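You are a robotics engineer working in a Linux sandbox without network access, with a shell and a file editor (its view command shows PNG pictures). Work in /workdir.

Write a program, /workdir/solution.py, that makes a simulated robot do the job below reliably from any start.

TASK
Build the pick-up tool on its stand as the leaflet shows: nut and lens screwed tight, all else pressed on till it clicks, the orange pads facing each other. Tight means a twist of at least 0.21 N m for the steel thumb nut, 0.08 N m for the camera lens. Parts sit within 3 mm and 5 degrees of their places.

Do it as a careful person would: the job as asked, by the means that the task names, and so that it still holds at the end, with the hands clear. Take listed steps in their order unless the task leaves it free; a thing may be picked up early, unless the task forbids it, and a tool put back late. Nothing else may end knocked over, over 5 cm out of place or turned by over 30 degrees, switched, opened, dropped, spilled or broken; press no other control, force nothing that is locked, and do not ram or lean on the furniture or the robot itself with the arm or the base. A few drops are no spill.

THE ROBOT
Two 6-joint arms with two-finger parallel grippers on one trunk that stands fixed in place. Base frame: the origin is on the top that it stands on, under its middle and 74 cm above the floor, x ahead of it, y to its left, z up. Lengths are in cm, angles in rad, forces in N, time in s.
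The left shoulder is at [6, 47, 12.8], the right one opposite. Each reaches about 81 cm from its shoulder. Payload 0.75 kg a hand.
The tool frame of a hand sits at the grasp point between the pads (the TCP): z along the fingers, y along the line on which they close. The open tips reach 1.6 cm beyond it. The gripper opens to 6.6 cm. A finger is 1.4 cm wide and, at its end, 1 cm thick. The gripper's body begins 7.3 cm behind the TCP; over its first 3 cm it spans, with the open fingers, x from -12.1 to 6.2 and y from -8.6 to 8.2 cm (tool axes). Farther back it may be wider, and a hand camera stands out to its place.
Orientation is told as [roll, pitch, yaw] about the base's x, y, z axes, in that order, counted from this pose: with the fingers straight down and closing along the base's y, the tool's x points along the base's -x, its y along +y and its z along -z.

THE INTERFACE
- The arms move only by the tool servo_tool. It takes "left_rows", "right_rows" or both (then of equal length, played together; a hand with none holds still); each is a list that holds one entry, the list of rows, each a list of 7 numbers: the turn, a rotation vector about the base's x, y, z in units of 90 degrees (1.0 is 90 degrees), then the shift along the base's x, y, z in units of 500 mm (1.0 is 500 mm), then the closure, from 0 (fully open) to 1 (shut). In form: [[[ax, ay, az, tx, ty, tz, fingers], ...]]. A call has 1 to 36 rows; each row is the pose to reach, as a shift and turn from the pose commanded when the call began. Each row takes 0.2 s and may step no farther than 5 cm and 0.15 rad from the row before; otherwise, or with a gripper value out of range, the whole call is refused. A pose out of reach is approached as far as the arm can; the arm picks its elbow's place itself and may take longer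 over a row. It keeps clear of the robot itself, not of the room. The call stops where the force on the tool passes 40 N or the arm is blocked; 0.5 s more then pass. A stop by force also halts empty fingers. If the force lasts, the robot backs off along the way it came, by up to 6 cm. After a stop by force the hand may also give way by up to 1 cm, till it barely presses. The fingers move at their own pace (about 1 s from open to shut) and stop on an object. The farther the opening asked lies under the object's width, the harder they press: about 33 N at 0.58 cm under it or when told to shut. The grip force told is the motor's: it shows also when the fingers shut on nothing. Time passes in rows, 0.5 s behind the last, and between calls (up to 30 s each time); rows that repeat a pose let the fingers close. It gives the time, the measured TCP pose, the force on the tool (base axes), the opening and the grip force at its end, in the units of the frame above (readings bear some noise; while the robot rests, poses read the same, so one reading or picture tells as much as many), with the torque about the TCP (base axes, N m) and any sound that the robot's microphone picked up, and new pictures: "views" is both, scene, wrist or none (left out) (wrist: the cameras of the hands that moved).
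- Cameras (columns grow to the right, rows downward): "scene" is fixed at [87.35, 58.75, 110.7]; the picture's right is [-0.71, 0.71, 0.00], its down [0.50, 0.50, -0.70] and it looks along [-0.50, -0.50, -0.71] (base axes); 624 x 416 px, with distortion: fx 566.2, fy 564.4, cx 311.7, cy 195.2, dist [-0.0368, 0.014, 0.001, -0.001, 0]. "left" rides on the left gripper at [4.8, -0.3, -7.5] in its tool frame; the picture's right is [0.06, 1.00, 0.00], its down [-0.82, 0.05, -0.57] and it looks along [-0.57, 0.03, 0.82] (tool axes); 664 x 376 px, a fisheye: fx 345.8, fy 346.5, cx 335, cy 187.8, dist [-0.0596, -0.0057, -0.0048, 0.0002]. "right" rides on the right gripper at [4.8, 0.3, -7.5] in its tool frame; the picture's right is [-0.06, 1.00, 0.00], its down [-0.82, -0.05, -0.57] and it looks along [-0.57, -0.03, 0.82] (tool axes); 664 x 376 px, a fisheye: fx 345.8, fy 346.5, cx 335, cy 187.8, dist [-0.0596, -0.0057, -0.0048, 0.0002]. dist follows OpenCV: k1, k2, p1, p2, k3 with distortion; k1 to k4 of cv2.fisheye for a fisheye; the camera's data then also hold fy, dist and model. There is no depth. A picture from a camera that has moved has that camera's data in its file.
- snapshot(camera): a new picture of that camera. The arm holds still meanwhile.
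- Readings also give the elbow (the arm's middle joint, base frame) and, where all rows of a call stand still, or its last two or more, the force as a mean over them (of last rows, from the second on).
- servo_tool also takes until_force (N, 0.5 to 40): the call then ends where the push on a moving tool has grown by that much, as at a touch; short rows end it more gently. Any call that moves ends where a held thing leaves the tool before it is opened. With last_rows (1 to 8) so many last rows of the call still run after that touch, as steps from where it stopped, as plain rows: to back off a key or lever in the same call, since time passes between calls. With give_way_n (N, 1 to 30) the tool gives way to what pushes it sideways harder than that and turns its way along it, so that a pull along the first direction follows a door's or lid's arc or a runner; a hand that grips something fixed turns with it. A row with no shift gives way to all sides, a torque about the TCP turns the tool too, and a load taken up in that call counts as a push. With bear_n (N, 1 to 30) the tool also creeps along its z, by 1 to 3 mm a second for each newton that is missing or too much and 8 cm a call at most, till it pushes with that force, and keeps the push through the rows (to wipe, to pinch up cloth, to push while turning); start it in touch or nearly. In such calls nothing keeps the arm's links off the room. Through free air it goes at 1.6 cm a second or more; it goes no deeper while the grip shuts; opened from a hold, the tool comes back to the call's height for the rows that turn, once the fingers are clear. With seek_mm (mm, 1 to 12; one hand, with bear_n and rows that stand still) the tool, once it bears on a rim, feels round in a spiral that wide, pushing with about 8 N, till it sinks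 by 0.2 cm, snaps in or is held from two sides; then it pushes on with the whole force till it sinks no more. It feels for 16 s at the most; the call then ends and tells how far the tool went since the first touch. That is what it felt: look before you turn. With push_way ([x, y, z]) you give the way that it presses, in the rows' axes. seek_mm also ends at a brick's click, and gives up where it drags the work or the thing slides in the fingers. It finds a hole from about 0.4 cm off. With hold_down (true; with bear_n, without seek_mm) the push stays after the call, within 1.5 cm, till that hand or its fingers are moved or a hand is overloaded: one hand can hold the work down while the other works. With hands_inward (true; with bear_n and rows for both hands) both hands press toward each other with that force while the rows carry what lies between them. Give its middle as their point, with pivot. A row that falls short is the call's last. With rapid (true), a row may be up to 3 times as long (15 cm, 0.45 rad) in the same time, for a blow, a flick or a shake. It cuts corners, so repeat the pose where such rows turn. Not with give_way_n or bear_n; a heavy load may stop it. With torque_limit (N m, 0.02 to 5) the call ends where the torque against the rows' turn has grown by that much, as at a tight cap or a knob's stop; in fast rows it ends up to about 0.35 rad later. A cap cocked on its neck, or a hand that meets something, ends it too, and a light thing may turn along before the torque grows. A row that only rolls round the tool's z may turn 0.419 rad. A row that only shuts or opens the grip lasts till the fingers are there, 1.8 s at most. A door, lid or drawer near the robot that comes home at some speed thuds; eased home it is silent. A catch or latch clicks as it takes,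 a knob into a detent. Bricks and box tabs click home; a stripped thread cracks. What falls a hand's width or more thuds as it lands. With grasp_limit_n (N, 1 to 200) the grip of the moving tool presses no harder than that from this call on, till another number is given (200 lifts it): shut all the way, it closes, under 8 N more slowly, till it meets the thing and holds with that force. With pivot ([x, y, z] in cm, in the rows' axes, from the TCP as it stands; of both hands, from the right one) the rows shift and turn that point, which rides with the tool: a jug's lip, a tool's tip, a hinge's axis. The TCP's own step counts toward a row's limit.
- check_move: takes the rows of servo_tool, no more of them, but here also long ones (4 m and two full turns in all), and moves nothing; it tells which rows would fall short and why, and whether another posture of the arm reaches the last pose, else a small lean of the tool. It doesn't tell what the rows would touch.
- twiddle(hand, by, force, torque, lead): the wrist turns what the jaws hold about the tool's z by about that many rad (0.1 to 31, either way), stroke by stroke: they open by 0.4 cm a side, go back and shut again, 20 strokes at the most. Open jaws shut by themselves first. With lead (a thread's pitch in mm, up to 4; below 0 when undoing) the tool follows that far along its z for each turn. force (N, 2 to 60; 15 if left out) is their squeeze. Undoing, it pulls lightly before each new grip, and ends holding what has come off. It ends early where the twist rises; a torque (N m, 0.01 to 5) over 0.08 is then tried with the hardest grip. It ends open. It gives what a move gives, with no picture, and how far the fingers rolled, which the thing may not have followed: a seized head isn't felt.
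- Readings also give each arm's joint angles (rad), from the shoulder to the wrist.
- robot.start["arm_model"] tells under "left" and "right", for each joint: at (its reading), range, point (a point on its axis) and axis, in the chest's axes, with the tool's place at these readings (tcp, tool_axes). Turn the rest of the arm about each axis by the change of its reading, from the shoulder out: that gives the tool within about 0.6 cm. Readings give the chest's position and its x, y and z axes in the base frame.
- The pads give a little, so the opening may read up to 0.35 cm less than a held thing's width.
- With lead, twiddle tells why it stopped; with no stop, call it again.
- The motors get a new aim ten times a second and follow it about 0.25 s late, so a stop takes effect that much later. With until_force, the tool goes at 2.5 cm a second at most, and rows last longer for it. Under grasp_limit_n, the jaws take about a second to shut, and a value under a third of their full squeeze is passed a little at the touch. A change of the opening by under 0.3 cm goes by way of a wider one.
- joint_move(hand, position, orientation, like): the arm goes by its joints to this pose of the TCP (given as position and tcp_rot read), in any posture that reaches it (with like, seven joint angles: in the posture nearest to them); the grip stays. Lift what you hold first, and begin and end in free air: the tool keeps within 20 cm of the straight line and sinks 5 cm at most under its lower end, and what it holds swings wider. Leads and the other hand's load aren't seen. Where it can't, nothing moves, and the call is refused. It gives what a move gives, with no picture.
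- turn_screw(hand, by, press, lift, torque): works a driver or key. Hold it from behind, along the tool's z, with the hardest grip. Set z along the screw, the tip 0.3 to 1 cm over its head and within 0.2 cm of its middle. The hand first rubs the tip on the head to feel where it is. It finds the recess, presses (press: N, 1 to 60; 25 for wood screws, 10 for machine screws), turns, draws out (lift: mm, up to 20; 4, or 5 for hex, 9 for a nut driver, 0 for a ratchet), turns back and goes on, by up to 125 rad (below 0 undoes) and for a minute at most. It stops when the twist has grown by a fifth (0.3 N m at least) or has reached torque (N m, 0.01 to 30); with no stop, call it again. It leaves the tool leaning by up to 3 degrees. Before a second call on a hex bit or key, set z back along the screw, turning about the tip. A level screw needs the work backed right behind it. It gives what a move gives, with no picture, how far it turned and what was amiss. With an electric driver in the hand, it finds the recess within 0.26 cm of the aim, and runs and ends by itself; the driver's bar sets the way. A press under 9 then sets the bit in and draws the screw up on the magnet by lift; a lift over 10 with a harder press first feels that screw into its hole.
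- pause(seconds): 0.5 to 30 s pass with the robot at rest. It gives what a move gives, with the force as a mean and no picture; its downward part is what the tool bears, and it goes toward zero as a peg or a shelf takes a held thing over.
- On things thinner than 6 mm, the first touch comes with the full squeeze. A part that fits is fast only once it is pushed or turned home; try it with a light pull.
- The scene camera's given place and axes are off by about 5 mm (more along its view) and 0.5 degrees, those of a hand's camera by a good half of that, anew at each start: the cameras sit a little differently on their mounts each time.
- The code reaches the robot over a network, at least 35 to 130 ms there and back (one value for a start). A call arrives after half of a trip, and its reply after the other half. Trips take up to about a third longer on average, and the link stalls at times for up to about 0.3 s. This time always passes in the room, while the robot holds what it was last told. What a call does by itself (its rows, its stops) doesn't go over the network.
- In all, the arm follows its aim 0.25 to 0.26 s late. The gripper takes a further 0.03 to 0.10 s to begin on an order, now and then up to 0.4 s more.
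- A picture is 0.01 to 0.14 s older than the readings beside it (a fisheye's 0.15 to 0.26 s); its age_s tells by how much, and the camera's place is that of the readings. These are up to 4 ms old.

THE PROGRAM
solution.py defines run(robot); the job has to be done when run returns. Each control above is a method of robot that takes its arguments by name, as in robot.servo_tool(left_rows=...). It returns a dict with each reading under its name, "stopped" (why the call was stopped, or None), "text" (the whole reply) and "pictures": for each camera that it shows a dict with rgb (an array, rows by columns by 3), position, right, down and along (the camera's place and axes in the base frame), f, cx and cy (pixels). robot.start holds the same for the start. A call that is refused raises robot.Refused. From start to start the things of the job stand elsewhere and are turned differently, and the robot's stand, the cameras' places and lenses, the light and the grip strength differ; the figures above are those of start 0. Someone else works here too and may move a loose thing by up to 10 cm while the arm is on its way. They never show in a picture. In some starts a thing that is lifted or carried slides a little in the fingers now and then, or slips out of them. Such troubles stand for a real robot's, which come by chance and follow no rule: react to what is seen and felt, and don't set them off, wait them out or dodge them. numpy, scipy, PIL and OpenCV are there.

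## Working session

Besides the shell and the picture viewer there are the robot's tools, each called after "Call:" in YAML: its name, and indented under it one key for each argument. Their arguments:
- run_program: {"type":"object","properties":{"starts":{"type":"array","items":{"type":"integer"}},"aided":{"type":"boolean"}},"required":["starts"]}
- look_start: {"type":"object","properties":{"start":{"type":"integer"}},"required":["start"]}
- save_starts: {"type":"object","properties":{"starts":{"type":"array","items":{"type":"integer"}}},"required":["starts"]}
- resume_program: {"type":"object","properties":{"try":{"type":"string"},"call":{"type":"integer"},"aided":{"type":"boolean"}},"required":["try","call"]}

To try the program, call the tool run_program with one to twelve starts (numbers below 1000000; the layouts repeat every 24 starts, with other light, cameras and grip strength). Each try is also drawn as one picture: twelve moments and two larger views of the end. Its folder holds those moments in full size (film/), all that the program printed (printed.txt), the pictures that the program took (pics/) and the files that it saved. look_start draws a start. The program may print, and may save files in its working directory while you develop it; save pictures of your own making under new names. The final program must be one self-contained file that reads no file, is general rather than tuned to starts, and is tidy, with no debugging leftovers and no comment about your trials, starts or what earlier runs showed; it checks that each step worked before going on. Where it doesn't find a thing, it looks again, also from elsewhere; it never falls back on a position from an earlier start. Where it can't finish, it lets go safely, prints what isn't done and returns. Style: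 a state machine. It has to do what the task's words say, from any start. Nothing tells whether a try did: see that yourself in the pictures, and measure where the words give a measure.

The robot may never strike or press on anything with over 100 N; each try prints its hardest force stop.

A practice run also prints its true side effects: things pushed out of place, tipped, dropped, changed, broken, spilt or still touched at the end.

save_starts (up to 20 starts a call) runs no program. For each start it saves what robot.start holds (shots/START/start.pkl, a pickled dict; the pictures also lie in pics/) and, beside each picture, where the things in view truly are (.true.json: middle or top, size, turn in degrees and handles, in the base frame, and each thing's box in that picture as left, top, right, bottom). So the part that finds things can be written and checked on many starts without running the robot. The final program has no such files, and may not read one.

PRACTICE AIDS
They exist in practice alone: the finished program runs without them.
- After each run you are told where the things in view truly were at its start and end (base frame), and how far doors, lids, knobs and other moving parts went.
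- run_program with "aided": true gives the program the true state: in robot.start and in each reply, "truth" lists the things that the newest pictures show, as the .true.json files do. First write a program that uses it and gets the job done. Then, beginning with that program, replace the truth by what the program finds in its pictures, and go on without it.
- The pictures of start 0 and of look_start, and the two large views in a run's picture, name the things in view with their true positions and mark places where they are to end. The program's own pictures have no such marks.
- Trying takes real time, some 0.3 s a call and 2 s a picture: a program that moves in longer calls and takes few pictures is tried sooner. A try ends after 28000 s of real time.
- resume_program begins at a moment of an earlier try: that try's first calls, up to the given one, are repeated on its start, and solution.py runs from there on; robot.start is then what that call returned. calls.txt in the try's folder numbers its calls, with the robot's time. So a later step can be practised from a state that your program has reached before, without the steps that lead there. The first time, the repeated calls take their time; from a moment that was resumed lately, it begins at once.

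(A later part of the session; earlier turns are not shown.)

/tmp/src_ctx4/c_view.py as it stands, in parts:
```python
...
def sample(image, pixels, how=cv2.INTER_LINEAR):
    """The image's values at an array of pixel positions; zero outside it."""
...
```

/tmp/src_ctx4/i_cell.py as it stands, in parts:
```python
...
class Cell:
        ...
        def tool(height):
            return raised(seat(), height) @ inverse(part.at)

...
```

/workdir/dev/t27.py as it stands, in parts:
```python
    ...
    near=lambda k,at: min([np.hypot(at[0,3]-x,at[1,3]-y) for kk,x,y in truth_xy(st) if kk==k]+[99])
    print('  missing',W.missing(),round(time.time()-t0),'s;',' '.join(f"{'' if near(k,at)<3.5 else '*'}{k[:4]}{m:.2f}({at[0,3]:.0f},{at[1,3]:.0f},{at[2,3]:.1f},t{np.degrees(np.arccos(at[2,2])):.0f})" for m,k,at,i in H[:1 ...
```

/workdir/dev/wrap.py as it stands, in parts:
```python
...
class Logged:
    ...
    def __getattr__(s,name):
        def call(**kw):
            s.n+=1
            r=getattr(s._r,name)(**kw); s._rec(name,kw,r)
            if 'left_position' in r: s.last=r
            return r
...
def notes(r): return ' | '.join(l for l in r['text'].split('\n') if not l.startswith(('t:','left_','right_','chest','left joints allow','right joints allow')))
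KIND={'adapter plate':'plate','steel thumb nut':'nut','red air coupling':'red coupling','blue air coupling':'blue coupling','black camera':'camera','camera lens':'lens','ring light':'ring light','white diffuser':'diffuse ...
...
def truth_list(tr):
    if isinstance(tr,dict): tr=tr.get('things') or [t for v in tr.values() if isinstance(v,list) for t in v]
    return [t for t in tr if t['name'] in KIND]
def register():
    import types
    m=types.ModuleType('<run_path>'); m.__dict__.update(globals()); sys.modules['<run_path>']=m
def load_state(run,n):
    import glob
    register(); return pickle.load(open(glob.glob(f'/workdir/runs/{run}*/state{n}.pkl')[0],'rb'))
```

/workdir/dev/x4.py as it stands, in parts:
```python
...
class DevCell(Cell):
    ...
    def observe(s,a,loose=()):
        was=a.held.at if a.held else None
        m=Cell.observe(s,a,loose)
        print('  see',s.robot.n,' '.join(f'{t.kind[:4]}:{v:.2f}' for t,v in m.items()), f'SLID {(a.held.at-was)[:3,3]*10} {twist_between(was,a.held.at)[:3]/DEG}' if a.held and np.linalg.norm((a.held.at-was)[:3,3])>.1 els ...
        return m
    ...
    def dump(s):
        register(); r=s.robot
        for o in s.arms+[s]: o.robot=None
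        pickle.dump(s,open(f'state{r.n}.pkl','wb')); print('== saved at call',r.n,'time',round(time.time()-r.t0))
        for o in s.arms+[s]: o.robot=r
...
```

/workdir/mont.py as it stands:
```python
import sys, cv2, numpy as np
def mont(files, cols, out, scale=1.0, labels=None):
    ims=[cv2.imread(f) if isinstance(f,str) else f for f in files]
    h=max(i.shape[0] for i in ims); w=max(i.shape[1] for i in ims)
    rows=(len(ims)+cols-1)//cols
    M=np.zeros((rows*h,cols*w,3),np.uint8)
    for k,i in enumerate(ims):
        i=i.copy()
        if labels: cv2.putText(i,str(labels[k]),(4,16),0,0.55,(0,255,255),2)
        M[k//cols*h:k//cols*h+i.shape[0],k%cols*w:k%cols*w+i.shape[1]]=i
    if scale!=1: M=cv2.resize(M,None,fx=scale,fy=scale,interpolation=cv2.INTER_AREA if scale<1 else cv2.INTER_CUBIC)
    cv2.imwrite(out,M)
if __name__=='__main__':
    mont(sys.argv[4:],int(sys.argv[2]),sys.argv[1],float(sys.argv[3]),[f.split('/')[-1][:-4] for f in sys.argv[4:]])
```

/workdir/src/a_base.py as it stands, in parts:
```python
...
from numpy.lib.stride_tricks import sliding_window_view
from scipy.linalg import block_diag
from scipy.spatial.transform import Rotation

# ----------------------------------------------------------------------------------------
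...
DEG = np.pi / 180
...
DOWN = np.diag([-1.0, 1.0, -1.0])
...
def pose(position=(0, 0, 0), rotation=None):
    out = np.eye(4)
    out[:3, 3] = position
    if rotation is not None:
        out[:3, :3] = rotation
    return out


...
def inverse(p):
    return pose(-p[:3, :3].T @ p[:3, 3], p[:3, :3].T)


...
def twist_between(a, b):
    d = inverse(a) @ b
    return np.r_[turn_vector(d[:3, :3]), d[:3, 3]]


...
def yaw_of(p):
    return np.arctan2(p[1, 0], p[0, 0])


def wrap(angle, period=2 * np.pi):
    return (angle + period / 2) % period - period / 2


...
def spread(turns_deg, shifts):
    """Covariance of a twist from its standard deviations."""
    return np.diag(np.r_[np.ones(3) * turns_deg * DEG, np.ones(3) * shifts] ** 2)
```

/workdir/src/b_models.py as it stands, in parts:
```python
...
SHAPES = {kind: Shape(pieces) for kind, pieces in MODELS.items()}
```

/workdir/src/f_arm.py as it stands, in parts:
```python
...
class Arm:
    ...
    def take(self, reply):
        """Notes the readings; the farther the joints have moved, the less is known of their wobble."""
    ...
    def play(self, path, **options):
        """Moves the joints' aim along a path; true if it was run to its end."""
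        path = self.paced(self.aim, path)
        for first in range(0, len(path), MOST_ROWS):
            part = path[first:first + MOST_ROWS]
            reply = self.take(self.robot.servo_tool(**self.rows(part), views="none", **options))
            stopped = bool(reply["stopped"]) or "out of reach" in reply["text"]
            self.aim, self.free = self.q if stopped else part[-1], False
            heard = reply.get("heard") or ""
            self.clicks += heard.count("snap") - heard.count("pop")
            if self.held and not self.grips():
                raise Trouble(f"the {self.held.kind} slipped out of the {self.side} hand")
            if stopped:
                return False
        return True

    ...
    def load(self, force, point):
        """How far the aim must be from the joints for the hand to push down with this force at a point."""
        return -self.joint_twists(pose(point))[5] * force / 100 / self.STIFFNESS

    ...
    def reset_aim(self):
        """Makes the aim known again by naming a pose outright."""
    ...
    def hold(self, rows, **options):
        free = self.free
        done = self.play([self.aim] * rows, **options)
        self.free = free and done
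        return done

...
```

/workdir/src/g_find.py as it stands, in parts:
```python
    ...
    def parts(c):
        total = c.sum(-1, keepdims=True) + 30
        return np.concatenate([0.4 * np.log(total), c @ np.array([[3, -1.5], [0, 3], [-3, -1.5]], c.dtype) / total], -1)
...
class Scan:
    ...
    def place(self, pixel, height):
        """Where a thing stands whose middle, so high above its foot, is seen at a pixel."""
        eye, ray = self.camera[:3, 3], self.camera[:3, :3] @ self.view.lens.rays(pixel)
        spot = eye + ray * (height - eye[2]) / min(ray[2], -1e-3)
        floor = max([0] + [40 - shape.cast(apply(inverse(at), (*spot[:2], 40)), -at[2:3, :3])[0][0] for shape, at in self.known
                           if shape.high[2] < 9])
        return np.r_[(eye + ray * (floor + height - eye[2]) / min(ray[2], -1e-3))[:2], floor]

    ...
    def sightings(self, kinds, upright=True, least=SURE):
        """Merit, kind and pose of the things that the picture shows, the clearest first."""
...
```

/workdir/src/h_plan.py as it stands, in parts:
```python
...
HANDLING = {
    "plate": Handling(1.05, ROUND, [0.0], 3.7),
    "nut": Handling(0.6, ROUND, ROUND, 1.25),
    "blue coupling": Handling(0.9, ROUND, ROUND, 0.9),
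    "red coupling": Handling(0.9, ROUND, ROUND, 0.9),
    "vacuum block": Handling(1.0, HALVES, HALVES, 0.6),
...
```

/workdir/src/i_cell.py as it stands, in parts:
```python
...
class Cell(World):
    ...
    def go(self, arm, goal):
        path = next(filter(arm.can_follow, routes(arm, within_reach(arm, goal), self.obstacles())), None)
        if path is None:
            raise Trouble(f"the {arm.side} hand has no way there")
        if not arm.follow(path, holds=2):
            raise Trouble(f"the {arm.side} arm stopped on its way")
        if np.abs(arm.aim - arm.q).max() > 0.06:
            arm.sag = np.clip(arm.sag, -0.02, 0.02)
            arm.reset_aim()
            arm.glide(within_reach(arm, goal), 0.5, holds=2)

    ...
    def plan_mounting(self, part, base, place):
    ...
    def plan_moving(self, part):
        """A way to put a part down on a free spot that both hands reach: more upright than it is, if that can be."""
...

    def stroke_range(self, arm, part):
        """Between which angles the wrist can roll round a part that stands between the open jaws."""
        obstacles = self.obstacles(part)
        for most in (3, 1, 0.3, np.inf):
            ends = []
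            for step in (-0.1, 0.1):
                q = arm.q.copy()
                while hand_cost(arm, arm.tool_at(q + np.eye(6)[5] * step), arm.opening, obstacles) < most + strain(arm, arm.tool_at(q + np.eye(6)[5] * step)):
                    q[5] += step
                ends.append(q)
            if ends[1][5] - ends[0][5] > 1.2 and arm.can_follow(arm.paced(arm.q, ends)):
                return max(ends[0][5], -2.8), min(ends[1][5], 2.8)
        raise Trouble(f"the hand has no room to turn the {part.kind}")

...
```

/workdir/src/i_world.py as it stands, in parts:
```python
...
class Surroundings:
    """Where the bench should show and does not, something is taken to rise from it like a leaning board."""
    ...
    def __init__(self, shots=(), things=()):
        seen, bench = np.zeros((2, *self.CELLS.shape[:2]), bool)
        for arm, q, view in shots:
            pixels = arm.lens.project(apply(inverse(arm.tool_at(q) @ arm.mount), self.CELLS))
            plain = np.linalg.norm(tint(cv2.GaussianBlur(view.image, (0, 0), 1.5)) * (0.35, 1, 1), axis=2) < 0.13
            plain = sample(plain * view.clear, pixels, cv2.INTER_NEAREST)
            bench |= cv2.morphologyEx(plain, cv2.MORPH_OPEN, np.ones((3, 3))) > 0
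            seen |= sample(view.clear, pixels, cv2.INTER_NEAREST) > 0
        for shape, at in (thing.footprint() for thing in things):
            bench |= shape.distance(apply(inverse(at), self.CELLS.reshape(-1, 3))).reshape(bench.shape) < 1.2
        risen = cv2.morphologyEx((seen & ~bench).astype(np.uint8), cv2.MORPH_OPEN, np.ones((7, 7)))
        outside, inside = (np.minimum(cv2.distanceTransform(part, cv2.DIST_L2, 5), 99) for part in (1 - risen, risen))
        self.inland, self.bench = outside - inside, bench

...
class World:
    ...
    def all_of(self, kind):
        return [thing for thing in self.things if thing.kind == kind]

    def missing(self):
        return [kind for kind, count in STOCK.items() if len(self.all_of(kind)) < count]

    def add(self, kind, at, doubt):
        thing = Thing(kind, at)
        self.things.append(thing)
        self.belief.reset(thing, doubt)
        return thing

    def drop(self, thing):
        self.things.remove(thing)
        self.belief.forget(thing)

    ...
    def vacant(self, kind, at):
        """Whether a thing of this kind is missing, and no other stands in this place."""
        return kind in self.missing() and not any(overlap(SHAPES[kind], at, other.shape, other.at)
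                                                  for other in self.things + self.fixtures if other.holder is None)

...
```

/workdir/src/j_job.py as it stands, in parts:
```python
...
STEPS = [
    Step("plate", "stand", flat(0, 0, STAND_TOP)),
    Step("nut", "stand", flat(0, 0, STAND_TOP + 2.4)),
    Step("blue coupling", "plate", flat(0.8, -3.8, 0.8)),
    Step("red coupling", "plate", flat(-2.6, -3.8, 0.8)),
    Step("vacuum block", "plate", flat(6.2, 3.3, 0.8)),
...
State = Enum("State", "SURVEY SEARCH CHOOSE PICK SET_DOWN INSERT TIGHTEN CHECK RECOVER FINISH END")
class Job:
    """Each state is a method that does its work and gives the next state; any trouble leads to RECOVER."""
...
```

```bash
cd /workdir; df -h . | tail -1; du -sh runs; cat > dev/t28.py <<'E'
exec(open('/workdir/dev/load.py').read())
cv2.setNumThreads(1)
def desc(p):
    if p is None: return 'NONE'
    hy=lambda T: f"{yaw_of(T@pose((0,0,0),DOWN))/DEG:.0f}/{np.degrees(np.arcsin(T[2,0])):.0f}"
    return f"{p.arm.side[0]} c{p.cost:.1f} w{p.width:.2f} {hy(p.part.at@p.grip)}>{hy(p.seat.at()@p.grip)}"+('' if p.seat.base else f' to {p.seat.place[:3,3]} up{p.seat.place[2,2]:.1f}')
for st in map(int,sys.argv[1:]):
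    W,shots=pickle.load(open(f'/workdir/v/w{st}.pkl','rb')); W.__class__=Cell; W.allowed=lambda a,t: True
    for t in W.things+W.fixtures: t.base=None
    for a in W.arms: a.held=None
    for t in [t for t in W.things if t.evidence<.25 and t.kind=='finger']: W.drop(t)
    W.surroundings=Surroundings(shots,W.things+W.fixtures[:1]); t0=time.time()
    for m,k,at in W.sightings(shots,1.0):
        if W.vacant(k,at): W.add(k,at,spread(1,1))
    print(st,'missing',W.missing(),round(time.time()-t0),'s'); S=W.surroundings=Surroundings(shots,W.things+W.fixtures[:1])
    im=np.dstack([S.bench*200,(S.inland<0)*255,S.bench*0]).astype(np.uint8)
    for t in W.things: cv2.circle(im,tuple(int(x) for x in t.at[:2,3]+(40,80)),1,(255,255,255),-1)
    cv2.imwrite(f'/workdir/v/s{st}.png',cv2.resize(im[::-1],None,fx=2,fy=2,interpolation=0))
    done=[]; out=[]
    for step in STEPS:
        t0=time.time(); parts=[p for p in W.all_of(step.kind) if p not in done]
        if not parts: continue
        base=W.all_of(step.base)[0]; part=parts[0]; p=W.plan_mounting(part,base,step.place); d=desc(p)
        if p is None: p=W.plan_moving(part); d='MOVE '+desc(p)
        out.append(f'{step.kind[:4]} {d} {time.time()-t0:.0f}s'); part.at=base.at@step.place; part.base=base; done.append(part)
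    print('  ','; '.join(out))
E
export OMP_NUM_THREADS=1; (python3 dev/t28.py 4 0 3 >v/a.txt 2>&1 & python3 dev/t28.py 8 13 9 >v/b.txt 2>&1; wait); cat v/a.txt v/b.txt;  python3 mont.py v/a.png 6 1 v/s{0,3,4,8,9,13}.png
```

```text
/dev/vda        252G  3.5G   78G   5% /
1.5G	runs
4 missing [] 1 s
   plat l c8.1 w3.80 -100/0>-105/-0 0s; nut r c6.1 w2.75 1/-0>-0/-0 0s; blue l c7.2 w1.39 59/12>-0/12 2s; red  l c5.5 w1.39 -95/12>-15/12 2s; vacu r c3.5 w1.80 129/-0>90/-0 0s; grip r c5.4 w2.62 66/-0>90/-0 0s; came l c3.2 w4.02 7/0>-0/-0 0s; lens r c4.4 w3.87 -11/-0>-0/-0 1s; cup r c5.0 w1.80 -121/12>-150/12 1s; cup r c2.7 w1.82 126/-0>45/-0 0s; fing r c5.8 w1.38 -30/12>90/12 0s; fing r c5.4 w1.38 61/12>90/12 0s; ring l c5.6 w5.78 5/-0>-0/-0 1s; diff r c5.4 w5.77 154/0>-0/-0 1s
0 missing [] 15 s
   plat r c6.2 w3.80 75/-0>75/-0 0s; nut r c3.6 w2.75 25/-0>-0/0 0s; blue l c7.6 w1.39 -177/0>180/-0 1s; red  l c3.0 w1.39 10/0>180/-0 0s; vacu l c3.5 w1.80 -149/0>-90/0 0s; grip l c3.4 w2.62 -129/0>-90/0 0s; came r c5.7 w4.02 -27/12>180/12 0s; lens r c3.8 w3.87 -85/0>15/0 0s; cup l c4.4 w1.82 167/0>15/0 1s; cup l c2.9 w1.82 -47/-0>-135/-0 0s; fing r c10.8 w1.38 24/-12>90/-12 0s; fing l c9.3 w1.38 166/-0>90/-0 0s; ring r c5.5 w5.78 84/-0>15/0 1s; diff r c10.8 w5.77 169/12>-0/12 1s
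3 missing [] 13 s
   plat l c8.6 w3.80 53/0>-105/-0 0s; nut r c4.2 w2.75 -3/-0>15/-0 0s; blue l c5.1 w1.39 60/12>-0/12 2s; red  l c6.4 w1.39 98/12>-30/12 2s; vacu r c3.5 w1.80 -18/0>90/0 0s; grip r c6.6 w2.62 43/12>90/12 0s; came l c3.7 w4.02 -12/-0>-0/-0 0s; lens r c4.5 w3.87 33/-0>-0/-0 1s; cup r c4.1 w1.80 -39/12>-165/12 1s; cup r c4.7 w1.80 -137/12>45/12 1s; fing r c3.0 w1.38 46/0>90/0 0s; fing MOVE NONE 0s; ring l c5.7 w5.78 -95/-0>-0/-0 1s; diff l c5.6 w5.77 -22/0>-0/-0 1s
8 missing [] 22 s
   plat l c8.1 w3.80 -104/0>-105/-0 0s; nut l c3.7 w2.75 11/-0>-30/-0 0s; blue r c4.4 w1.39 9/12>-30/12 2s; red  r c5.6 w1.39 125/12>-15/12 1s; vacu r c3.7 w1.80 132/-0>90/0 0s; grip r c4.1 w2.62 -25/-0>90/0 0s; came r c3.1 w4.02 86/0>-0/-0 0s; lens r c4.5 w3.87 21/0>-0/0 1s; cup r c2.6 w1.82 52/0>-165/0 0s; cup r c2.8 w1.82 78/0>45/0 0s; fing r c3.0 w1.38 2/-0>90/0 0s; fing MOVE r c13.1 w1.38 15/24>150/-66 to [24.94  0.03  0.  ] up1.0 0s; ring l c5.7 w5.78 -76/-0>-0/-0 1s; diff l c5.6 w5.77 -6/-0>-0/0 1s
13 missing [] 13 s
   plat r c9.0 w3.80 69/0>75/-0 0s; nut MOVE l c13.2 w2.75 105/24>45/24 to [ 19. -12.   0.] up1.0 1s; blue l c3.2 w1.39 157/-0>0/-0 1s; red  l c2.9 w1.39 -174/-0>-165/0 0s; vacu l c4.4 w1.80 -70/-12>-90/-12 0s; grip l c10.6 w2.62 43/12>-90/12 0s; came r c3.0 w4.02 160/-0>0/-0 0s; lens r c7.0 w3.87 75/-0>15/-0 0s; cup l c3.8 w1.82 -172/0>0/-0 1s; cup l c2.9 w1.82 -5/-0>-135/0 0s; fing l c3.0 w1.38 -117/-0>-90/0 0s; fing l c4.9 w1.38 160/-12>-90/-12 0s; ring r c6.6 w5.78 -71/12>15/12 2s; diff r c5.3 w5.77 117/-0>15/-0 1s
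9 missing [] 1 s
   plat l c8.8 w3.80 -109/0>-105/0 0s; nut r c4.3 w2.75 63/0>15/0 0s; blue r c4.4 w1.39 124/12>-30/12 1s; red  r c6.7 w1.39 -156/12>-30/12 1s; vacu r c3.5 w1.80 -63/0>90/-0 0s; grip r c3.4 w2.62 -31/0>90/-0 0s; came l c3.1 w4.02 -96/-0>-0/0 0s; lens l c4.8 w3.87 -57/0>-0/0 0s; cup MOVE NONE 1s; cup r c6.1 w1.80 -6/12>45/12 1s; fing r c7.6 w1.38 94/-24>90/-24 0s; fing r c7.3 w1.38 -41/-0>90/-0 0s; ring l c5.6 w5.78 -79/0>-0/0 1s; diff l c6.8 w5.77 19/12>-15/12 1s
```

View /workdir/v/a.png

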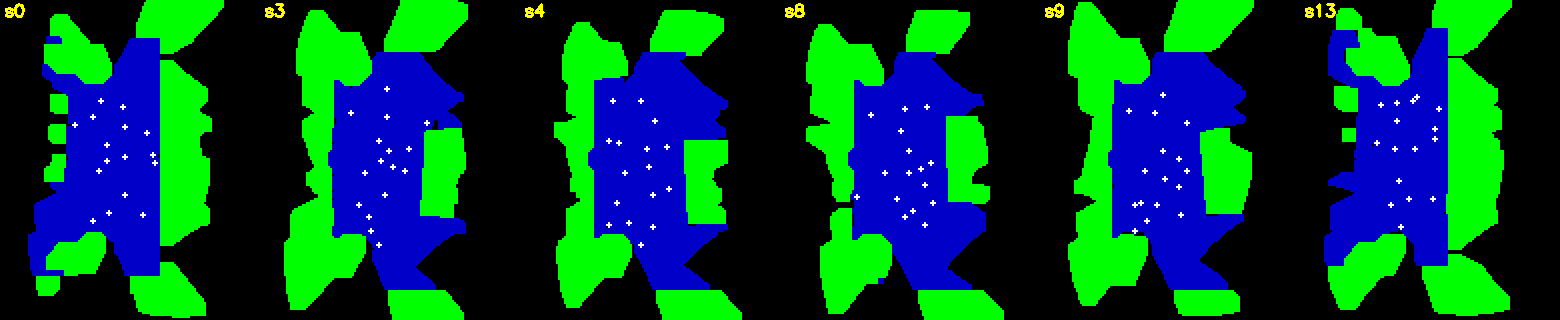

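```bash
cd /workdir; python3 - <<'E'
s=open('src/i_world.py').read()
s=s.replace('''            seen |= sample(view.clear, pixels, cv2.INTER_NEAREST) > 0
''','''            seen |= cv2.erode(sample(view.clear, pixels, cv2.INTER_NEAREST), np.ones((5, 5))) > 0
''').replace('''        risen = cv2.morphologyEx((seen & ~bench).astype(np.uint8), cv2.MORPH_OPEN, np.ones((7, 7)))
''','''        nearest = tuple(distance_transform_edt(~(seen | bench), return_distances=False, return_indices=True))
        risen = cv2.morphologyEx((seen & ~bench)[nearest].astype(np.uint8), cv2.MORPH_OPEN, np.ones((7, 7)))
''')
open('src/i_world.py','w').write(s)
s=open('src/a_base.py').read()
s=s.replace("from scipy.linalg import block_diag\n","from scipy.linalg import block_diag\nfrom scipy.ndimage import distance_transform_edt\n")
open('src/a_base.py','w').write(s)
E
cat > dev/dbg.py <<'E'
import os,glob,functools
cv2.setNumThreads(1)
R=None; _print=print
def log(*a): _print(f'[{R.n} {R.last["t"]:.0f}s]',*a,flush=True)
def hy(T): return f"{yaw_of(T@pose((0,0,0),DOWN))/DEG:.0f}/{np.degrees(np.arcsin(np.clip(T[2,0],-1,1))):.0f}"
def desc(p): return f"{p.part.kind} {p.part.at[:2,3].round()} {p.arm.side[0]} c{p.cost:.1f} w{p.width:.2f} {hy(p.part.at@p.grip)}>{hy(p.seat.at()@p.grip)}"+('' if p.seat.base else f' MOVE to {p.seat.place[:3,3]} up{p.seat.place[2,2]:.1f}')
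def rel(seat,at):
    d=inverse(seat.at())@at; return np.r_[d[:3,3]*10,np.degrees([np.arctan2(d[0,2],d[2,2]),np.arctan2(d[1,2],d[2,2]),yaw_of(d)])].round(1)
def hook(cls,name):
    def deco(after):
        f=getattr(cls,name)
        @functools.wraps(f)
        def g(s,*a,**k):
            r=f(s,*a,**k); after(r,s,*a,**k); return r
        setattr(cls,name,g)
    return deco
_obs=World.observe
def observe(s,a,loose=()):
    was=a.held.at if a.held else None
    for t in s.things: t.support=None
    r=_obs(s,a,loose)
    log(' see',' '.join(f'{t.kind[:4]}:{t.support*100:.0f}' for t in s.things if t.support is not None), f'SLID {(a.held.at-was)[:3,3]*10} {twist_between(was,a.held.at)[:3]/DEG}' if a.held and np.linalg.norm((a.held.at-was)[:3,3])>.15 else '')
    return r
World.observe=observe
@hook(World,'merit')
def _(r,s,shot,t): log(' merit',t.kind,round(r,2))
@hook(World,'prune')
def _(r,s): log('SURVEY missing',s.missing())
@hook(World,'sightings')
def _(r,s,shots,least): log(' sightings',least,' '.join(f"{k[:4]}{m:.2f}({at[0,3]:.0f},{at[1,3]:.0f},{at[2,3]:.1f},t{np.degrees(np.arccos(at[2,2])):.0f})" for m,k,at in r[:6]))
@hook(Cell,'lower')
def _(r,s,a,seat,h,*k):
    if h<HANDLING[a.held.kind].entry+.4: log(f' lower {h:.2f}',rel(seat,a.tool@a.held.at),'lag',((a.aim-a.q-a.sag)*1e3).round().astype(int))
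@hook(Cell,'press')
def _(r,s,a,seat,*k): log(' press',r,rel(seat,a.tool@a.held.at))
@hook(Cell,'stroke')
def _(r,s,a,part,angle,rows,sq,tw): log(f' stroke {r[0]:.2f}/{angle:.2f} {r[1]} sq{sq} tw{tw}',((a.tool-part.at)[:3,3]*10).round(1))
@hook(Cell,'stroke_range')
def _(r,s,a,part): log(' range',np.round(r,2),'at',round(a.q[5],2))
@hook(Arm,'reset_aim')
def _(r,s): log(' reset_aim')
@hook(Job,'check')
def _(r,s):
    p=s.plan; tr=[t for t in truth_list(R.truth or []) if KIND[t['name']]==p.part.kind]
    t=min(tr,key=lambda t:np.hypot(*(p.part.at[:2,3]-t['centre'][:2])),default=None)
    log('CHECK',p.part.kind,r.name,rel(p.seat,p.part.at),'' if t is None else f"true {t['centre'][:2]} z{t['foot_top_z'][0]} yaw{t['yaw']} tilt{t['tilt']}")
_choose=Job.choose
def choose(s):
    register(); r=s.cell.robot
    for o in s.cell.arms+[s.cell]: o.robot=None
    pickle.dump(s,open(f'state{R.nread}.pkl','wb'))
    for o in s.cell.arms+[s.cell]: o.robot=r
    n=R.nread; t0=time.time(); st=_choose(s); log(f'== state{n} real {time.time()-R.t0:.0f}s',desc(s.plan) if st is State.PICK else st.name,f'({time.time()-t0:.0f}s)'); return st
Job.choose=choose
def run(robot):
    global R
    R=Logged(robot); R.nread=0; rec=R._rec
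    def _rec(name,kw,r):
        rec(name,kw,r)
        if 'left_position' in r:
            R.nread=R.n; R.last=r
            if r.get('heard') or r['stopped'] or 'out of reach' in r['text']: log('  !',r.get('heard') or '',(r['stopped'] or notes(r)[:160]*(not r.get('heard'))).replace('; the commanded pose is now the measured one',''))
    R._rec=_rec
    if robot.start['t']>0:
        run_,n=open('/workdir/dev/resume.txt').read().split(); job=load_state(run_,int(n)); c=job.cell; R.n=R.nread=int(n)
        for o in c.arms+[c]: o.robot=R
        for t in c.things+c.fixtures: t.shape=SHAPES[t.kind]
        for a in c.arms: a.take(robot.start)
        for a in c.arms:
            if np.abs(a.aim-a.q).max()>.045: a.sag=np.array([0,-.02,.005,0,-.015,0]); a.lead=np.zeros(6); a.reset_aim(); a.hold(2); a.free=True
        job.run(State.CHOOSE)
    else: Job(R).run()
    log('END real',round(time.time()-R.t0))
def print(*a):
    log(*a)
E
cat > dev/quiet.py <<'E'
_out=open('log.txt','w')
def log(*a):
    s=' '.join(map(str,(f'[{R.n} {R.last["t"]:.0f}s]',*a))); _out.write(s+'\n'); _out.flush()
    if str(a[0]).startswith(('Trouble','Not','No ','The ','END')): _print(s)
E
python3 build.py dev/wrap.py dev/dbg.py dev/quiet.py
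```

```text
1958 lines
```

Call:
run_program:
  starts: [4,0]
  aided: true

```text
start 4: the program ran to its end; ended at 107 s after 48 calls; force stops 0; side effects: none; picture: runs/036_start4/film.png
truly, at the start (base frame, cm): adapter plate middle [6.1, 30.1, 1.2], turned -84.0 degrees; steel thumb nut middle [9.1, 9.0, 1.0], turned 170.0 degrees; red air coupling middle [33.6, 6.4, 1.3], turned -66.0 degrees; blue air coupling middle [4.8, 10.0, 1.3], turned 150.0 degrees; black camera middle [20.1, 30.1, 2.5], turned -83.0 degrees; camera lens middle [24.3, -3.7, 1.8], turned -122.0 degrees; ring light middle [27.6, 19.8, 0.8], turned 68.0 degrees; white diffuser middle [34.6, -14.6, 0.6], turned 7.0 degrees; gripper body middle [26.4, -17.2, 2.0], turned 67.0 degrees; vacuum block middle [22.8, 6.1, 3.1], turned 129.0 degrees; gripper finger middle [4.2, -32.0, 2.2], turned 63.0 degrees; suction cup middle [26.2, -33.1, 1.0], turned 150.0 degrees; gripper finger middle [20.4, -41.6, 2.2], turned 149.0 degrees; suction cup middle [8.0, -21.1, 1.0], turned 151.0 degrees; leaflet middle [51.5, -11.3, 13.3], turned -87.0 degrees; finger rest middle [14.2, -31.0, 0.7], turned -90.0 degrees
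truly, at the end (base frame, cm): adapter plate middle [6.1, 30.1, 1.2], turned -84.0 degrees; steel thumb nut middle [9.1, 9.0, 1.0], turned 170.0 degrees; red air coupling middle [33.6, 6.4, 1.3], turned -66.0 degrees; blue air coupling middle [4.8, 10.0, 1.3], turned 150.0 degrees; black camera middle [20.1, 30.1, 2.5], turned -83.0 degrees; camera lens middle [24.3, -3.7, 1.8], turned -122.0 degrees; ring light middle [27.6, 19.8, 0.8], turned 68.0 degrees; white diffuser middle [34.6, -14.6, 0.6], turned 7.0 degrees; gripper body middle [26.4, -17.2, 2.0], turned 67.0 degrees; vacuum block middle [22.8, 6.1, 3.1], turned 129.0 degrees; gripper finger middle [4.2, -32.0, 2.2], turned 63.0 degrees; suction cup middle [26.2, -33.1, 1.0], turned 150.0 degrees; gripper finger middle [20.4, -41.6, 2.2], turned 149.0 degrees; suction cup middle [8.0, -21.1, 1.0], turned 151.0 degrees; finger rest middle [14.2, -31.0, 0.7], turned -90.0 degrees; leaflet middle [51.7, -11.5, 13.3], turned -86.0 degrees
[46 102s] No hand can get at the plate.
[48 107s] Not mounted: plate, nut, blue coupling, red coupling, vacuum block, gripper body, camera, lens, cup, cup, finger, finger, ring light, diffuser
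[48 107s] END real 150

start 0: the program ran to its end; ended at 1069 s after 588 calls; force stops 0; side effects: none; picture: runs/036_start0/film.png
truly, at the start (base frame, cm): adapter plate middle [30.9, -27.9, 1.2], turned 90.0 degrees; steel thumb nut middle [14.1, -26.6, 1.0], turned 6.0 degrees; red air coupling middle [-3.2, 17.2, 1.3], turned -99.0 degrees; blue air coupling middle [36.2, 1.8, 1.3], turned 97.0 degrees; black camera middle [9.1, -5.8, 2.5], turned -27.0 degrees; camera lens middle [21.7, -17.2, 1.8], turned 10.0 degrees; ring light middle [5.6, -30.5, 0.8], turned -20.0 degrees; white diffuser middle [12.5, 7.7, 0.6], turned -93.0 degrees; gripper body middle [5.9, 21.1, 2.0], turned 51.0 degrees; vacuum block middle [21.9, 16.2, 3.1], turned -149.0 degrees; gripper finger middle [36.6, -2.0, 2.2], turned -12.0 degrees; suction cup middle [9.9, 29.3, 1.0], turned 104.0 degrees; gripper finger middle [13.4, -0.3, 2.2], turned 26.0 degrees; suction cup middle [33.1, 13.3, 1.0], turned -17.0 degrees; finger rest middle [20.8, 26.0, 0.7], turned 90.0 degrees
truly, at the end (base frame, cm): adapter plate middle [22.3, 1.0, 5.5], turned 89.0 degrees; steel thumb nut middle [22.3, 1.0, 7.6], turned -157.0 degrees; red air coupling middle [26.1, -1.7, 6.4], turned 121.0 degrees; blue air coupling middle [26.2, 1.7, 6.4], turned 94.0 degrees; black camera middle [22.2, -5.6, 7.6], turned 179.0 degrees; camera lens middle [22.2, -5.6, 11.3], turned 57.0 degrees; ring light middle [22.2, -5.6, 12.3], turned 58.0 degrees; white diffuser middle [22.2, -5.6, 13.0], turned -83.0 degrees; gripper body middle [23.9, 8.3, 7.7], turned 90.0 degrees; vacuum block middle [19.1, 7.2, 8.2], turned -91.0 degrees; gripper finger middle [23.8, 6.9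, 12.0], turned 90.0 degrees; suction cup middle [19.1, 5.6, 11.5], turned 176.0 degrees; gripper finger middle [23.9, 9.8, 11.9], turned -92.0 degrees; suction cup middle [19.2, 8.8, 11.5], turned 44.0 degrees; finger rest middle [20.8, 26.0, 0.7], turned 90.0 degrees
[342 620s] Trouble: the cup does not click
[357 642s] Trouble: the cup does not click
[421 745s] Trouble: the finger does not click
[438 786s] Trouble: the finger does not click
[455 809s] Trouble: the finger does not click
[472 849s] Trouble: the finger does not click
[487 872s] Trouble: the finger does not click
[527 954s] Trouble: the finger does not click
[588 1069s] The tool is built.
[588 1069s] END real 1406
```

```bash
cd /workdir; cat runs/036_start4/log.txt | cut -c1-200; grep -v " see " runs/036_start0/log.txt | cut -c1-170 | head -130
```

```text
[28 65s] SURVEY missing ['plate', 'stand']
[28 65s]  sightings 0.92 stan1.22(13,-6,0.1,t0) plat1.21(51,-28,2.6,t179) plat1.14(7,27,1.6,t177) plat1.13(7,30,0.1,t0) plat1.03(49,3,3.6,t176) plat1.03(6,30,-0.9,t1)
[32 85s]  see vacu:57 lens:53 
[32 85s]  sightings 1.1 stan1.25(13,-6,0.1,t0)
[36 91s]  see  
[36 91s]  sightings 1.1 
[42 99s]  see nut:64 blue:83 came:73 
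[42 99s]  sightings 1.1 
[46 102s]  see  
[46 102s]  sightings 1.1 plat1.17(7,27,0.8,t179)
[46 102s] No hand can get at the plate.
[46 102s] == state45 real 146s FINISH (1s)
[48 107s] Not mounted: plate, nut, blue coupling, red coupling, vacuum block, gripper body, camera, lens, cup, cup, finger, finger, ring light, diffuser
[48 107s] END real 150
[28 64s] SURVEY missing ['finger']
[28 64s]  sightings 0.92 fing1.09(37,-2,-0.1,t1) fing1.07(37,-2,-0.1,t0) fing1.05(37,-2,-0.2,t0) fing0.96(-6,31,0.9,t84)
[32 86s]  sightings 1.1 fing1.36(37,-2,-0.3,t0)
[34 86s] == state31 real 128s plate [ 32. -28.] r c6.2 w3.80 75/0>75/-0 (2s)
[37 95s]  merit plate 1.3
[48 112s]  lower 4.05 [-1.5 -1.9 37.7  0.3  0.1 -0.3] lag [8 7 0 0 0 3]
[49 114s]  lower 2.90 [ 0.4  0.9 32.3 -0.   0.2 -0.1] lag [ 2 14 10  6 -9 -6]
[50 117s]  lower 2.00 [ 0.5  0.6 22.2 -0.1 -0.1 -0.1] lag [-5 12  9  0 -8 -6]
[51 120s]  lower 1.10 [ 0.4 -0.4 14.1 -0.1 -0.   0.1] lag [ -4  12  12  -4 -11  -2]
[52 123s]  lower -0.05 [ 0.  -0.7  4.8 -0.1  0.2 -0.1] lag [ -2  17  11   0 -12   2]
[58 131s]  press False [ 0.1 -0.7  4.6 -0.4 -0.1 -0.2]
[61 134s] CHECK plate CHOOSE [ 0.1 -0.6  0.3  0.1 -0.2 -1. ] true [22.3, 1.0] z4.3 yaw89.0 tilt0
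[63 134s] == state60 real 194s nut [ 15. -27.] r c3.0 w2.75 145/0>-0/0 (1s)
[66 140s]  merit nut 1.32
[77 158s]  lower 1.60 [ 1.7 -2.  15.8 -0.4  0.2 -0. ] lag [  3 -12   8  -5  -6   4]
[78 160s]  lower 0.55 [-0.5  0.3  6.5  0.5  0.1 -0. ] lag [-1 10 -3  1  6  2]
[80 161s]  range [-2.8  2.8] at 1.23
[87 176s]  stroke 5.58/5.60 False sq18 tw0.08 [ 0.2 -1.  20.7]
[94 191s]  stroke 5.58/5.60 False sq18 tw0.08 [ 0.   0.3 21. ]
[101 205s]  stroke 5.58/5.60 False sq18 tw0.08 [-0.1 -0.9 20.2]
[108 218s]  stroke 5.59/5.60 False sq18 tw0.08 [ 0.5  0.4 20.2]
[114 232s]  stroke 5.58/5.60 False sq18 tw0.08 [ 0.9  1.  21.7]
[121 248s]  stroke 5.60/5.60 False sq18 tw0.08 [ 0.6  0.  20.7]
[125 259s]   !  stopped in row 14 (right hand): the torque grew by the amount asked
[127 260s]  stroke 4.94/5.60 True sq18 tw0.08 [ 0.9  0.2 20.8]
[132 272s]   !  stopped in row 8 (right hand): the torque grew by the amount asked
[134 275s]  stroke 0.26/1.00 True sq200 tw0.26 [-1.  -1.8 25.6]
[136 276s] CHECK nut CHOOSE [-0.   0.2  0.   0.4  0.1  0. ] true [22.3, 1.0] z6.7 yaw-158.0 tilt0
[141 287s] == state135 real 393s blue coupling [37.  2.] l c6.9 w1.39 -178/0>179/-0 (10s)
[144 294s]  merit blue coupling 1.27
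[155 310s]  lower 1.25 [ 0.7 -0.7 13.6  0.1  0.4  0.3] lag [-6 12  4  2  2 -3]
[156 313s]  lower -0.05 [-0.3 -0.3  5.4 -0.3  0.3 -0. ] lag [-3 20  8  0 -9  1]
[158 316s]   ! snap 
[159 317s]  press True [-0.1 -0.3 -0.  -0.1  0.  -0.1]
[162 320s] CHECK blue coupling CHOOSE [ 0.2  0.   0.4 -0.5  0.  -0.1] true [26.1, 1.7] z5.1 yaw94.0 tilt1
[164 320s] == state161 real 445s red coupling [-3. 17.] l c3.9 w1.39 -8/-0>-166/-0 (2s)
[167 329s]  merit red coupling 1.35
[178 349s]  lower 1.25 [ 0.2 -0.3 12.  -0.1  0.  -0.1] lag [ -5 -10   2   4  -1  -6]
[179 352s]  lower -0.05 [ 0.   0.   5.2  0.4 -0.7  0.2] lag [-3 27 -6 -3  5  2]
[182 356s]   ! snap 
[183 357s]  press True [ 0.1  0.1  0.2  0.4 -0.5  0.2]
[186 360s] CHECK red coupling CHOOSE [-0.2 -0.   0.4  0.1 -0.2  0.2] true [26.1, -1.7] z5.1 yaw121.0 tilt1
[188 360s] == state185 real 494s vacuum block [22. 16.] l c3.5 w1.80 -149/0>-91/-0 (1s)
[191 364s]  merit vacuum block 1.31
[202 384s]  lower 0.95 [-0.2  1.2  9.2  0.3 -0.1 -0.3] lag [-3 13 -1  0  4 -1]
[203 387s]  lower -0.05 [-0.1  0.4  0.5 -0.   0.  -0.1] lag [ 1 11  6  2 -5 -6]
[204 388s]   ! snap 
[205 389s]  press True [-0.4  0.3 -0.6  0.1  0.1  0. ]
[208 393s] CHECK vacuum block CHOOSE [-0.4 -0.1 -0.1  0.5  0.2 -0.2] true [19.1, 7.2] z5.1 yaw-91.0 tilt0
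[210 393s] == state207 real 527s gripper body [ 6. 21.] l c3.4 w2.62 -129/-0>-91/-0 (1s)
[213 397s]  merit gripper body 1.27
[224 415s]  lower 0.95 [-0.7  0.3 10.9  0.1 -0.1  0.2] lag [-5 10  9  5 -6 -1]
[225 418s]  lower -0.05 [ 0.1  0.1  0.8  0.2  0.2 -0.2] lag [-3 15  2  1  0  2]
[226 419s]   ! snap 
[227 420s]  press True [-0.   0.4 -0.2  0.3  0.2 -0.5]
[230 424s] CHECK gripper body CHOOSE [-0.1  0.   0.   0.4 -0.3 -0.5] true [24.2, 7.1] z5.1 yaw89.0 tilt0
[234 429s] == state229 real 561s camera [10. -6.] r c5.7 w4.02 -27/12>179/12 (3s)
[237 434s]  merit camera 1.28
[249 458s]  lower 0.95 [ 0.1  0.  10.   0.  -0.1  0.1] lag [-5 11  4 -2 -3  6]
[250 461s]  lower -0.05 [ 0.5  0.1  0.5 -0.1 -0.1  0. ] lag [-5 12  5 -2 -6  6]
[251 462s]   ! snap 
[252 464s]  press True [ 0.7  0.1 -0.6  0.  -0.1 -0.1]
[255 468s] CHECK camera CHOOSE [ 0.4  0.2 -0.6 -0.2 -0.4 -0.2] true [22.2, -5.6] z5.1 yaw179.0 tilt0
[257 468s] == state254 real 601s lens [ 22. -17.] r c3.9 w3.87 -91/-0>14/-0 (1s)
[261 480s]  merit lens 1.18
[269 496s]  reset_aim
[274 502s]  lower 0.90 [-1.1 -1.1 10.2  0.1  0.  -0.2] lag [-3  9  9 -1 -8  3]
[275 504s]  lower 0.25 [ 0.1  0.2  2.8 -0.2  0.1  0.1] lag [ 2 13  1  2  2  0]
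[277 505s]  range [-2.8  2.8] at 0.94
[282 516s]   ! pop 
[284 519s]  stroke 5.58/5.60 False sq12 tw0.05 [-0.4 -2.5 21. ]
[291 534s]  stroke 5.60/5.60 False sq12 tw0.05 [ 0.1  1.7 22.9]
[298 549s]  stroke 5.58/5.60 False sq12 tw0.05 [-0.6 -1.5 23.7]
[303 560s]   !  stopped in row 10 (right hand): the torque grew by the amount asked
[305 562s]  stroke 3.32/5.60 True sq12 tw0.05 [ 0.9  0.5 25.3]
[310 572s]   !  stopped in row 3 (right hand): the torque grew by the amount asked
[312 575s]  stroke 0.09/1.00 True sq200 tw0.11 [-1.3  1.4 25.4]
[314 577s] CHECK lens CHOOSE [-0.1 -0.1  1.  -0.2 -0.1 -0. ] true [22.2, -5.7] z9.7 yaw57.0 tilt0
[321 589s] == state313 real 723s cup [10. 30.] l c2.6 w1.82 -55/-0>14/0 (9s)
[324 593s]  merit cup 1.33
[335 609s]  lower 1.05 [ 0.3  0.8 11.3  0.2  0.1  0.1] lag [-5 -4 -1  5  1 -3]
[336 612s]  lower -0.05 [ 0.4  1.5  0.9 -0.5  0.1 -0.2] lag [  0  12   6  -4 -11   2]
[342 620s]  press False [ 0.9  1.6 -0.1 -0.1  0.2 -0.3]
[342 620s] Trouble: the cup does not click
[350 631s]  lower 1.05 [ 1.7  2.1  9.  -0.2 -0.5 -0. ] lag [ 3 11 -3  1 -1  2]
[351 634s]  lower -0.05 [ 0.8 -0.8  4.2  0.1  0.3 -0.1] lag [ -1  17  10   0 -10  -7]
[357 642s]  press False [ 1.1 -0.  -1.2 -0.1  0.4  0.1]
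[357 642s] Trouble: the cup does not click
[365 652s]  lower 1.05 [ 1.  -0.2 10.2 -0.1  0.1  0.1] lag [ 5 12 -8 -1  5 -2]
[366 655s]  lower -0.05 [-0.3 -0.6  4.1  0.2  0.2  0.2] lag [  3  15  13  -2 -11   6]
[367 656s]   ! snap 
[368 657s]  press True [ 0.6 -0.4 -1.3 -0.1 -0.2  0.3]
[371 660s] CHECK cup CHOOSE [ 0.4 -0.4 -0.9  0.3 -0.2  0.2] true [19.1, 5.6] z10.5 yaw176.0 tilt0
[373 660s] == state370 real 816s cup [34. 13.] l c4.6 w1.82 164/0>-136/0 (3s)
[377 672s]  merit cup 1.28
[388 691s]  lower 1.05 [ 0.4  0.2 10.8 -0.1  0.4 -0.2] lag [ 7 16 -3 -8  5  5]
[389 693s]  lower -0.05 [-0.9  0.1 -0.7  0.2 -0.1 -0.2] lag [ 5  8  6  1 -3  0]
[390 695s]   ! snap 
[391 696s]  press True [-1.5 -0.4 -2.3  0.2 -0.1 -0.2]
[394 699s] CHECK cup CHOOSE [-0.3 -0.3 -0.7 -0.5 -0.3 -0.2] true [19.2, 8.8] z10.5 yaw44.0 tilt0
[400 706s] == state393 real 860s finger [37. -2.] l c7.7 w1.38 167/-0>-91/-1 (5s)
[403 714s]  merit finger 1.3
[414 735s]  lower 1.15 [-0.   0.3  8.7  0.   0.  -0.1] lag [ 0  9 -3 -3  7  4]
[415 737s]  lower -0.05 [-0.3  0.3  0.4 -0.  -0.2 -0.3] lag [ 1  9  9  0 -8 -2]
[416 739s]   ! snap, pop 
[421 745s]  press False [-0.3  0.6 -0.9  0.2 -0.2 -0.3]
[421 745s] Trouble: the finger does not click
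[429 757s]  lower 1.15 [-0.1  1.2 13.1  0.3  0.  -0.1] lag [-3 16  0  4  0 -5]
[430 760s]  lower -0.05 [-0.4  0.4  6.7  0.3  0.2  0.1] lag [  1  19  15   2 -16   0]
[432 778s]  lower -0.05 [5.2 1.7 2.6 2.  1.4 1. ] lag [  6  63 -76  -9  62  26]
[438 786s]  press False [5.6 1.  2.  1.7 1.1 1. ]
[438 786s] Trouble: the finger does not click
[443 792s]  reset_aim
[448 798s]  lower 1.15 [ 0.2 -0.6 12.2 -0.2  0.  -0.1] lag [  4 -11   9  -5  -8   3]
[449 801s]  lower -0.05 [-1.3 -0.8  5.4  0.6  0.1 -0.2] lag [ 0 17 13  1 -8 -2]
[455 809s]   ! pop 
[455 809s]  press False [-1.6  0.2  3.3  0.5  0.3 -0.3]
[455 809s] Trouble: the finger does not click
[463 820s]  lower 1.15 [ 0.3  0.4 11.4  0.  -0.1  0. ] lag [ 5 -9  2 -1 -1  4]
[464 823s]  lower -0.05 [-3.1 -0.7  6.   1.   0.3  0.2] lag [ 3 19 12  2  0  7]
[466 841s]  lower -0.05 [-3.2 -1.3  0.4  1.2  0.2  0.7] lag [ -6  14 -11  10  25   6]
[472 849s]  press False [-2.  -1.2 -0.3  0.3  0.8  0.2]
[472 849s] Trouble: the finger does not click
[480 861s]  lower 1.15 [-1.4  1.5 12.4 -0.1 -0.3 -0.1] lag [  4   6  13   0 -11   6]
[481 864s]  lower -0.05 [-1.  -1.4  2.7  0.3  0.2 -0.1] lag [ 3 12 11 -3 -5  3]
[487 872s]  press False [ 0.1 -0.5  0.3 -0.1 -0.2  0.3]
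[487 872s] Trouble: the finger does not click
[495 884s]  lower 1.15 [-1.4 -0.  11.7  0.1 -0.  -0.1] lag [-5  7  9  0 -2  2]
[496 886s]  lower -0.05 [-5.8  0.5  5.9  1.3  0.2 -0.3] lag [-2 15 16  6  2  0]
[498 905s]  lower -0.05 [-7.5 -0.2  0.5  0.6 -0.3 -0.1] lag [ -1 -26  29  13   1  -7]
```

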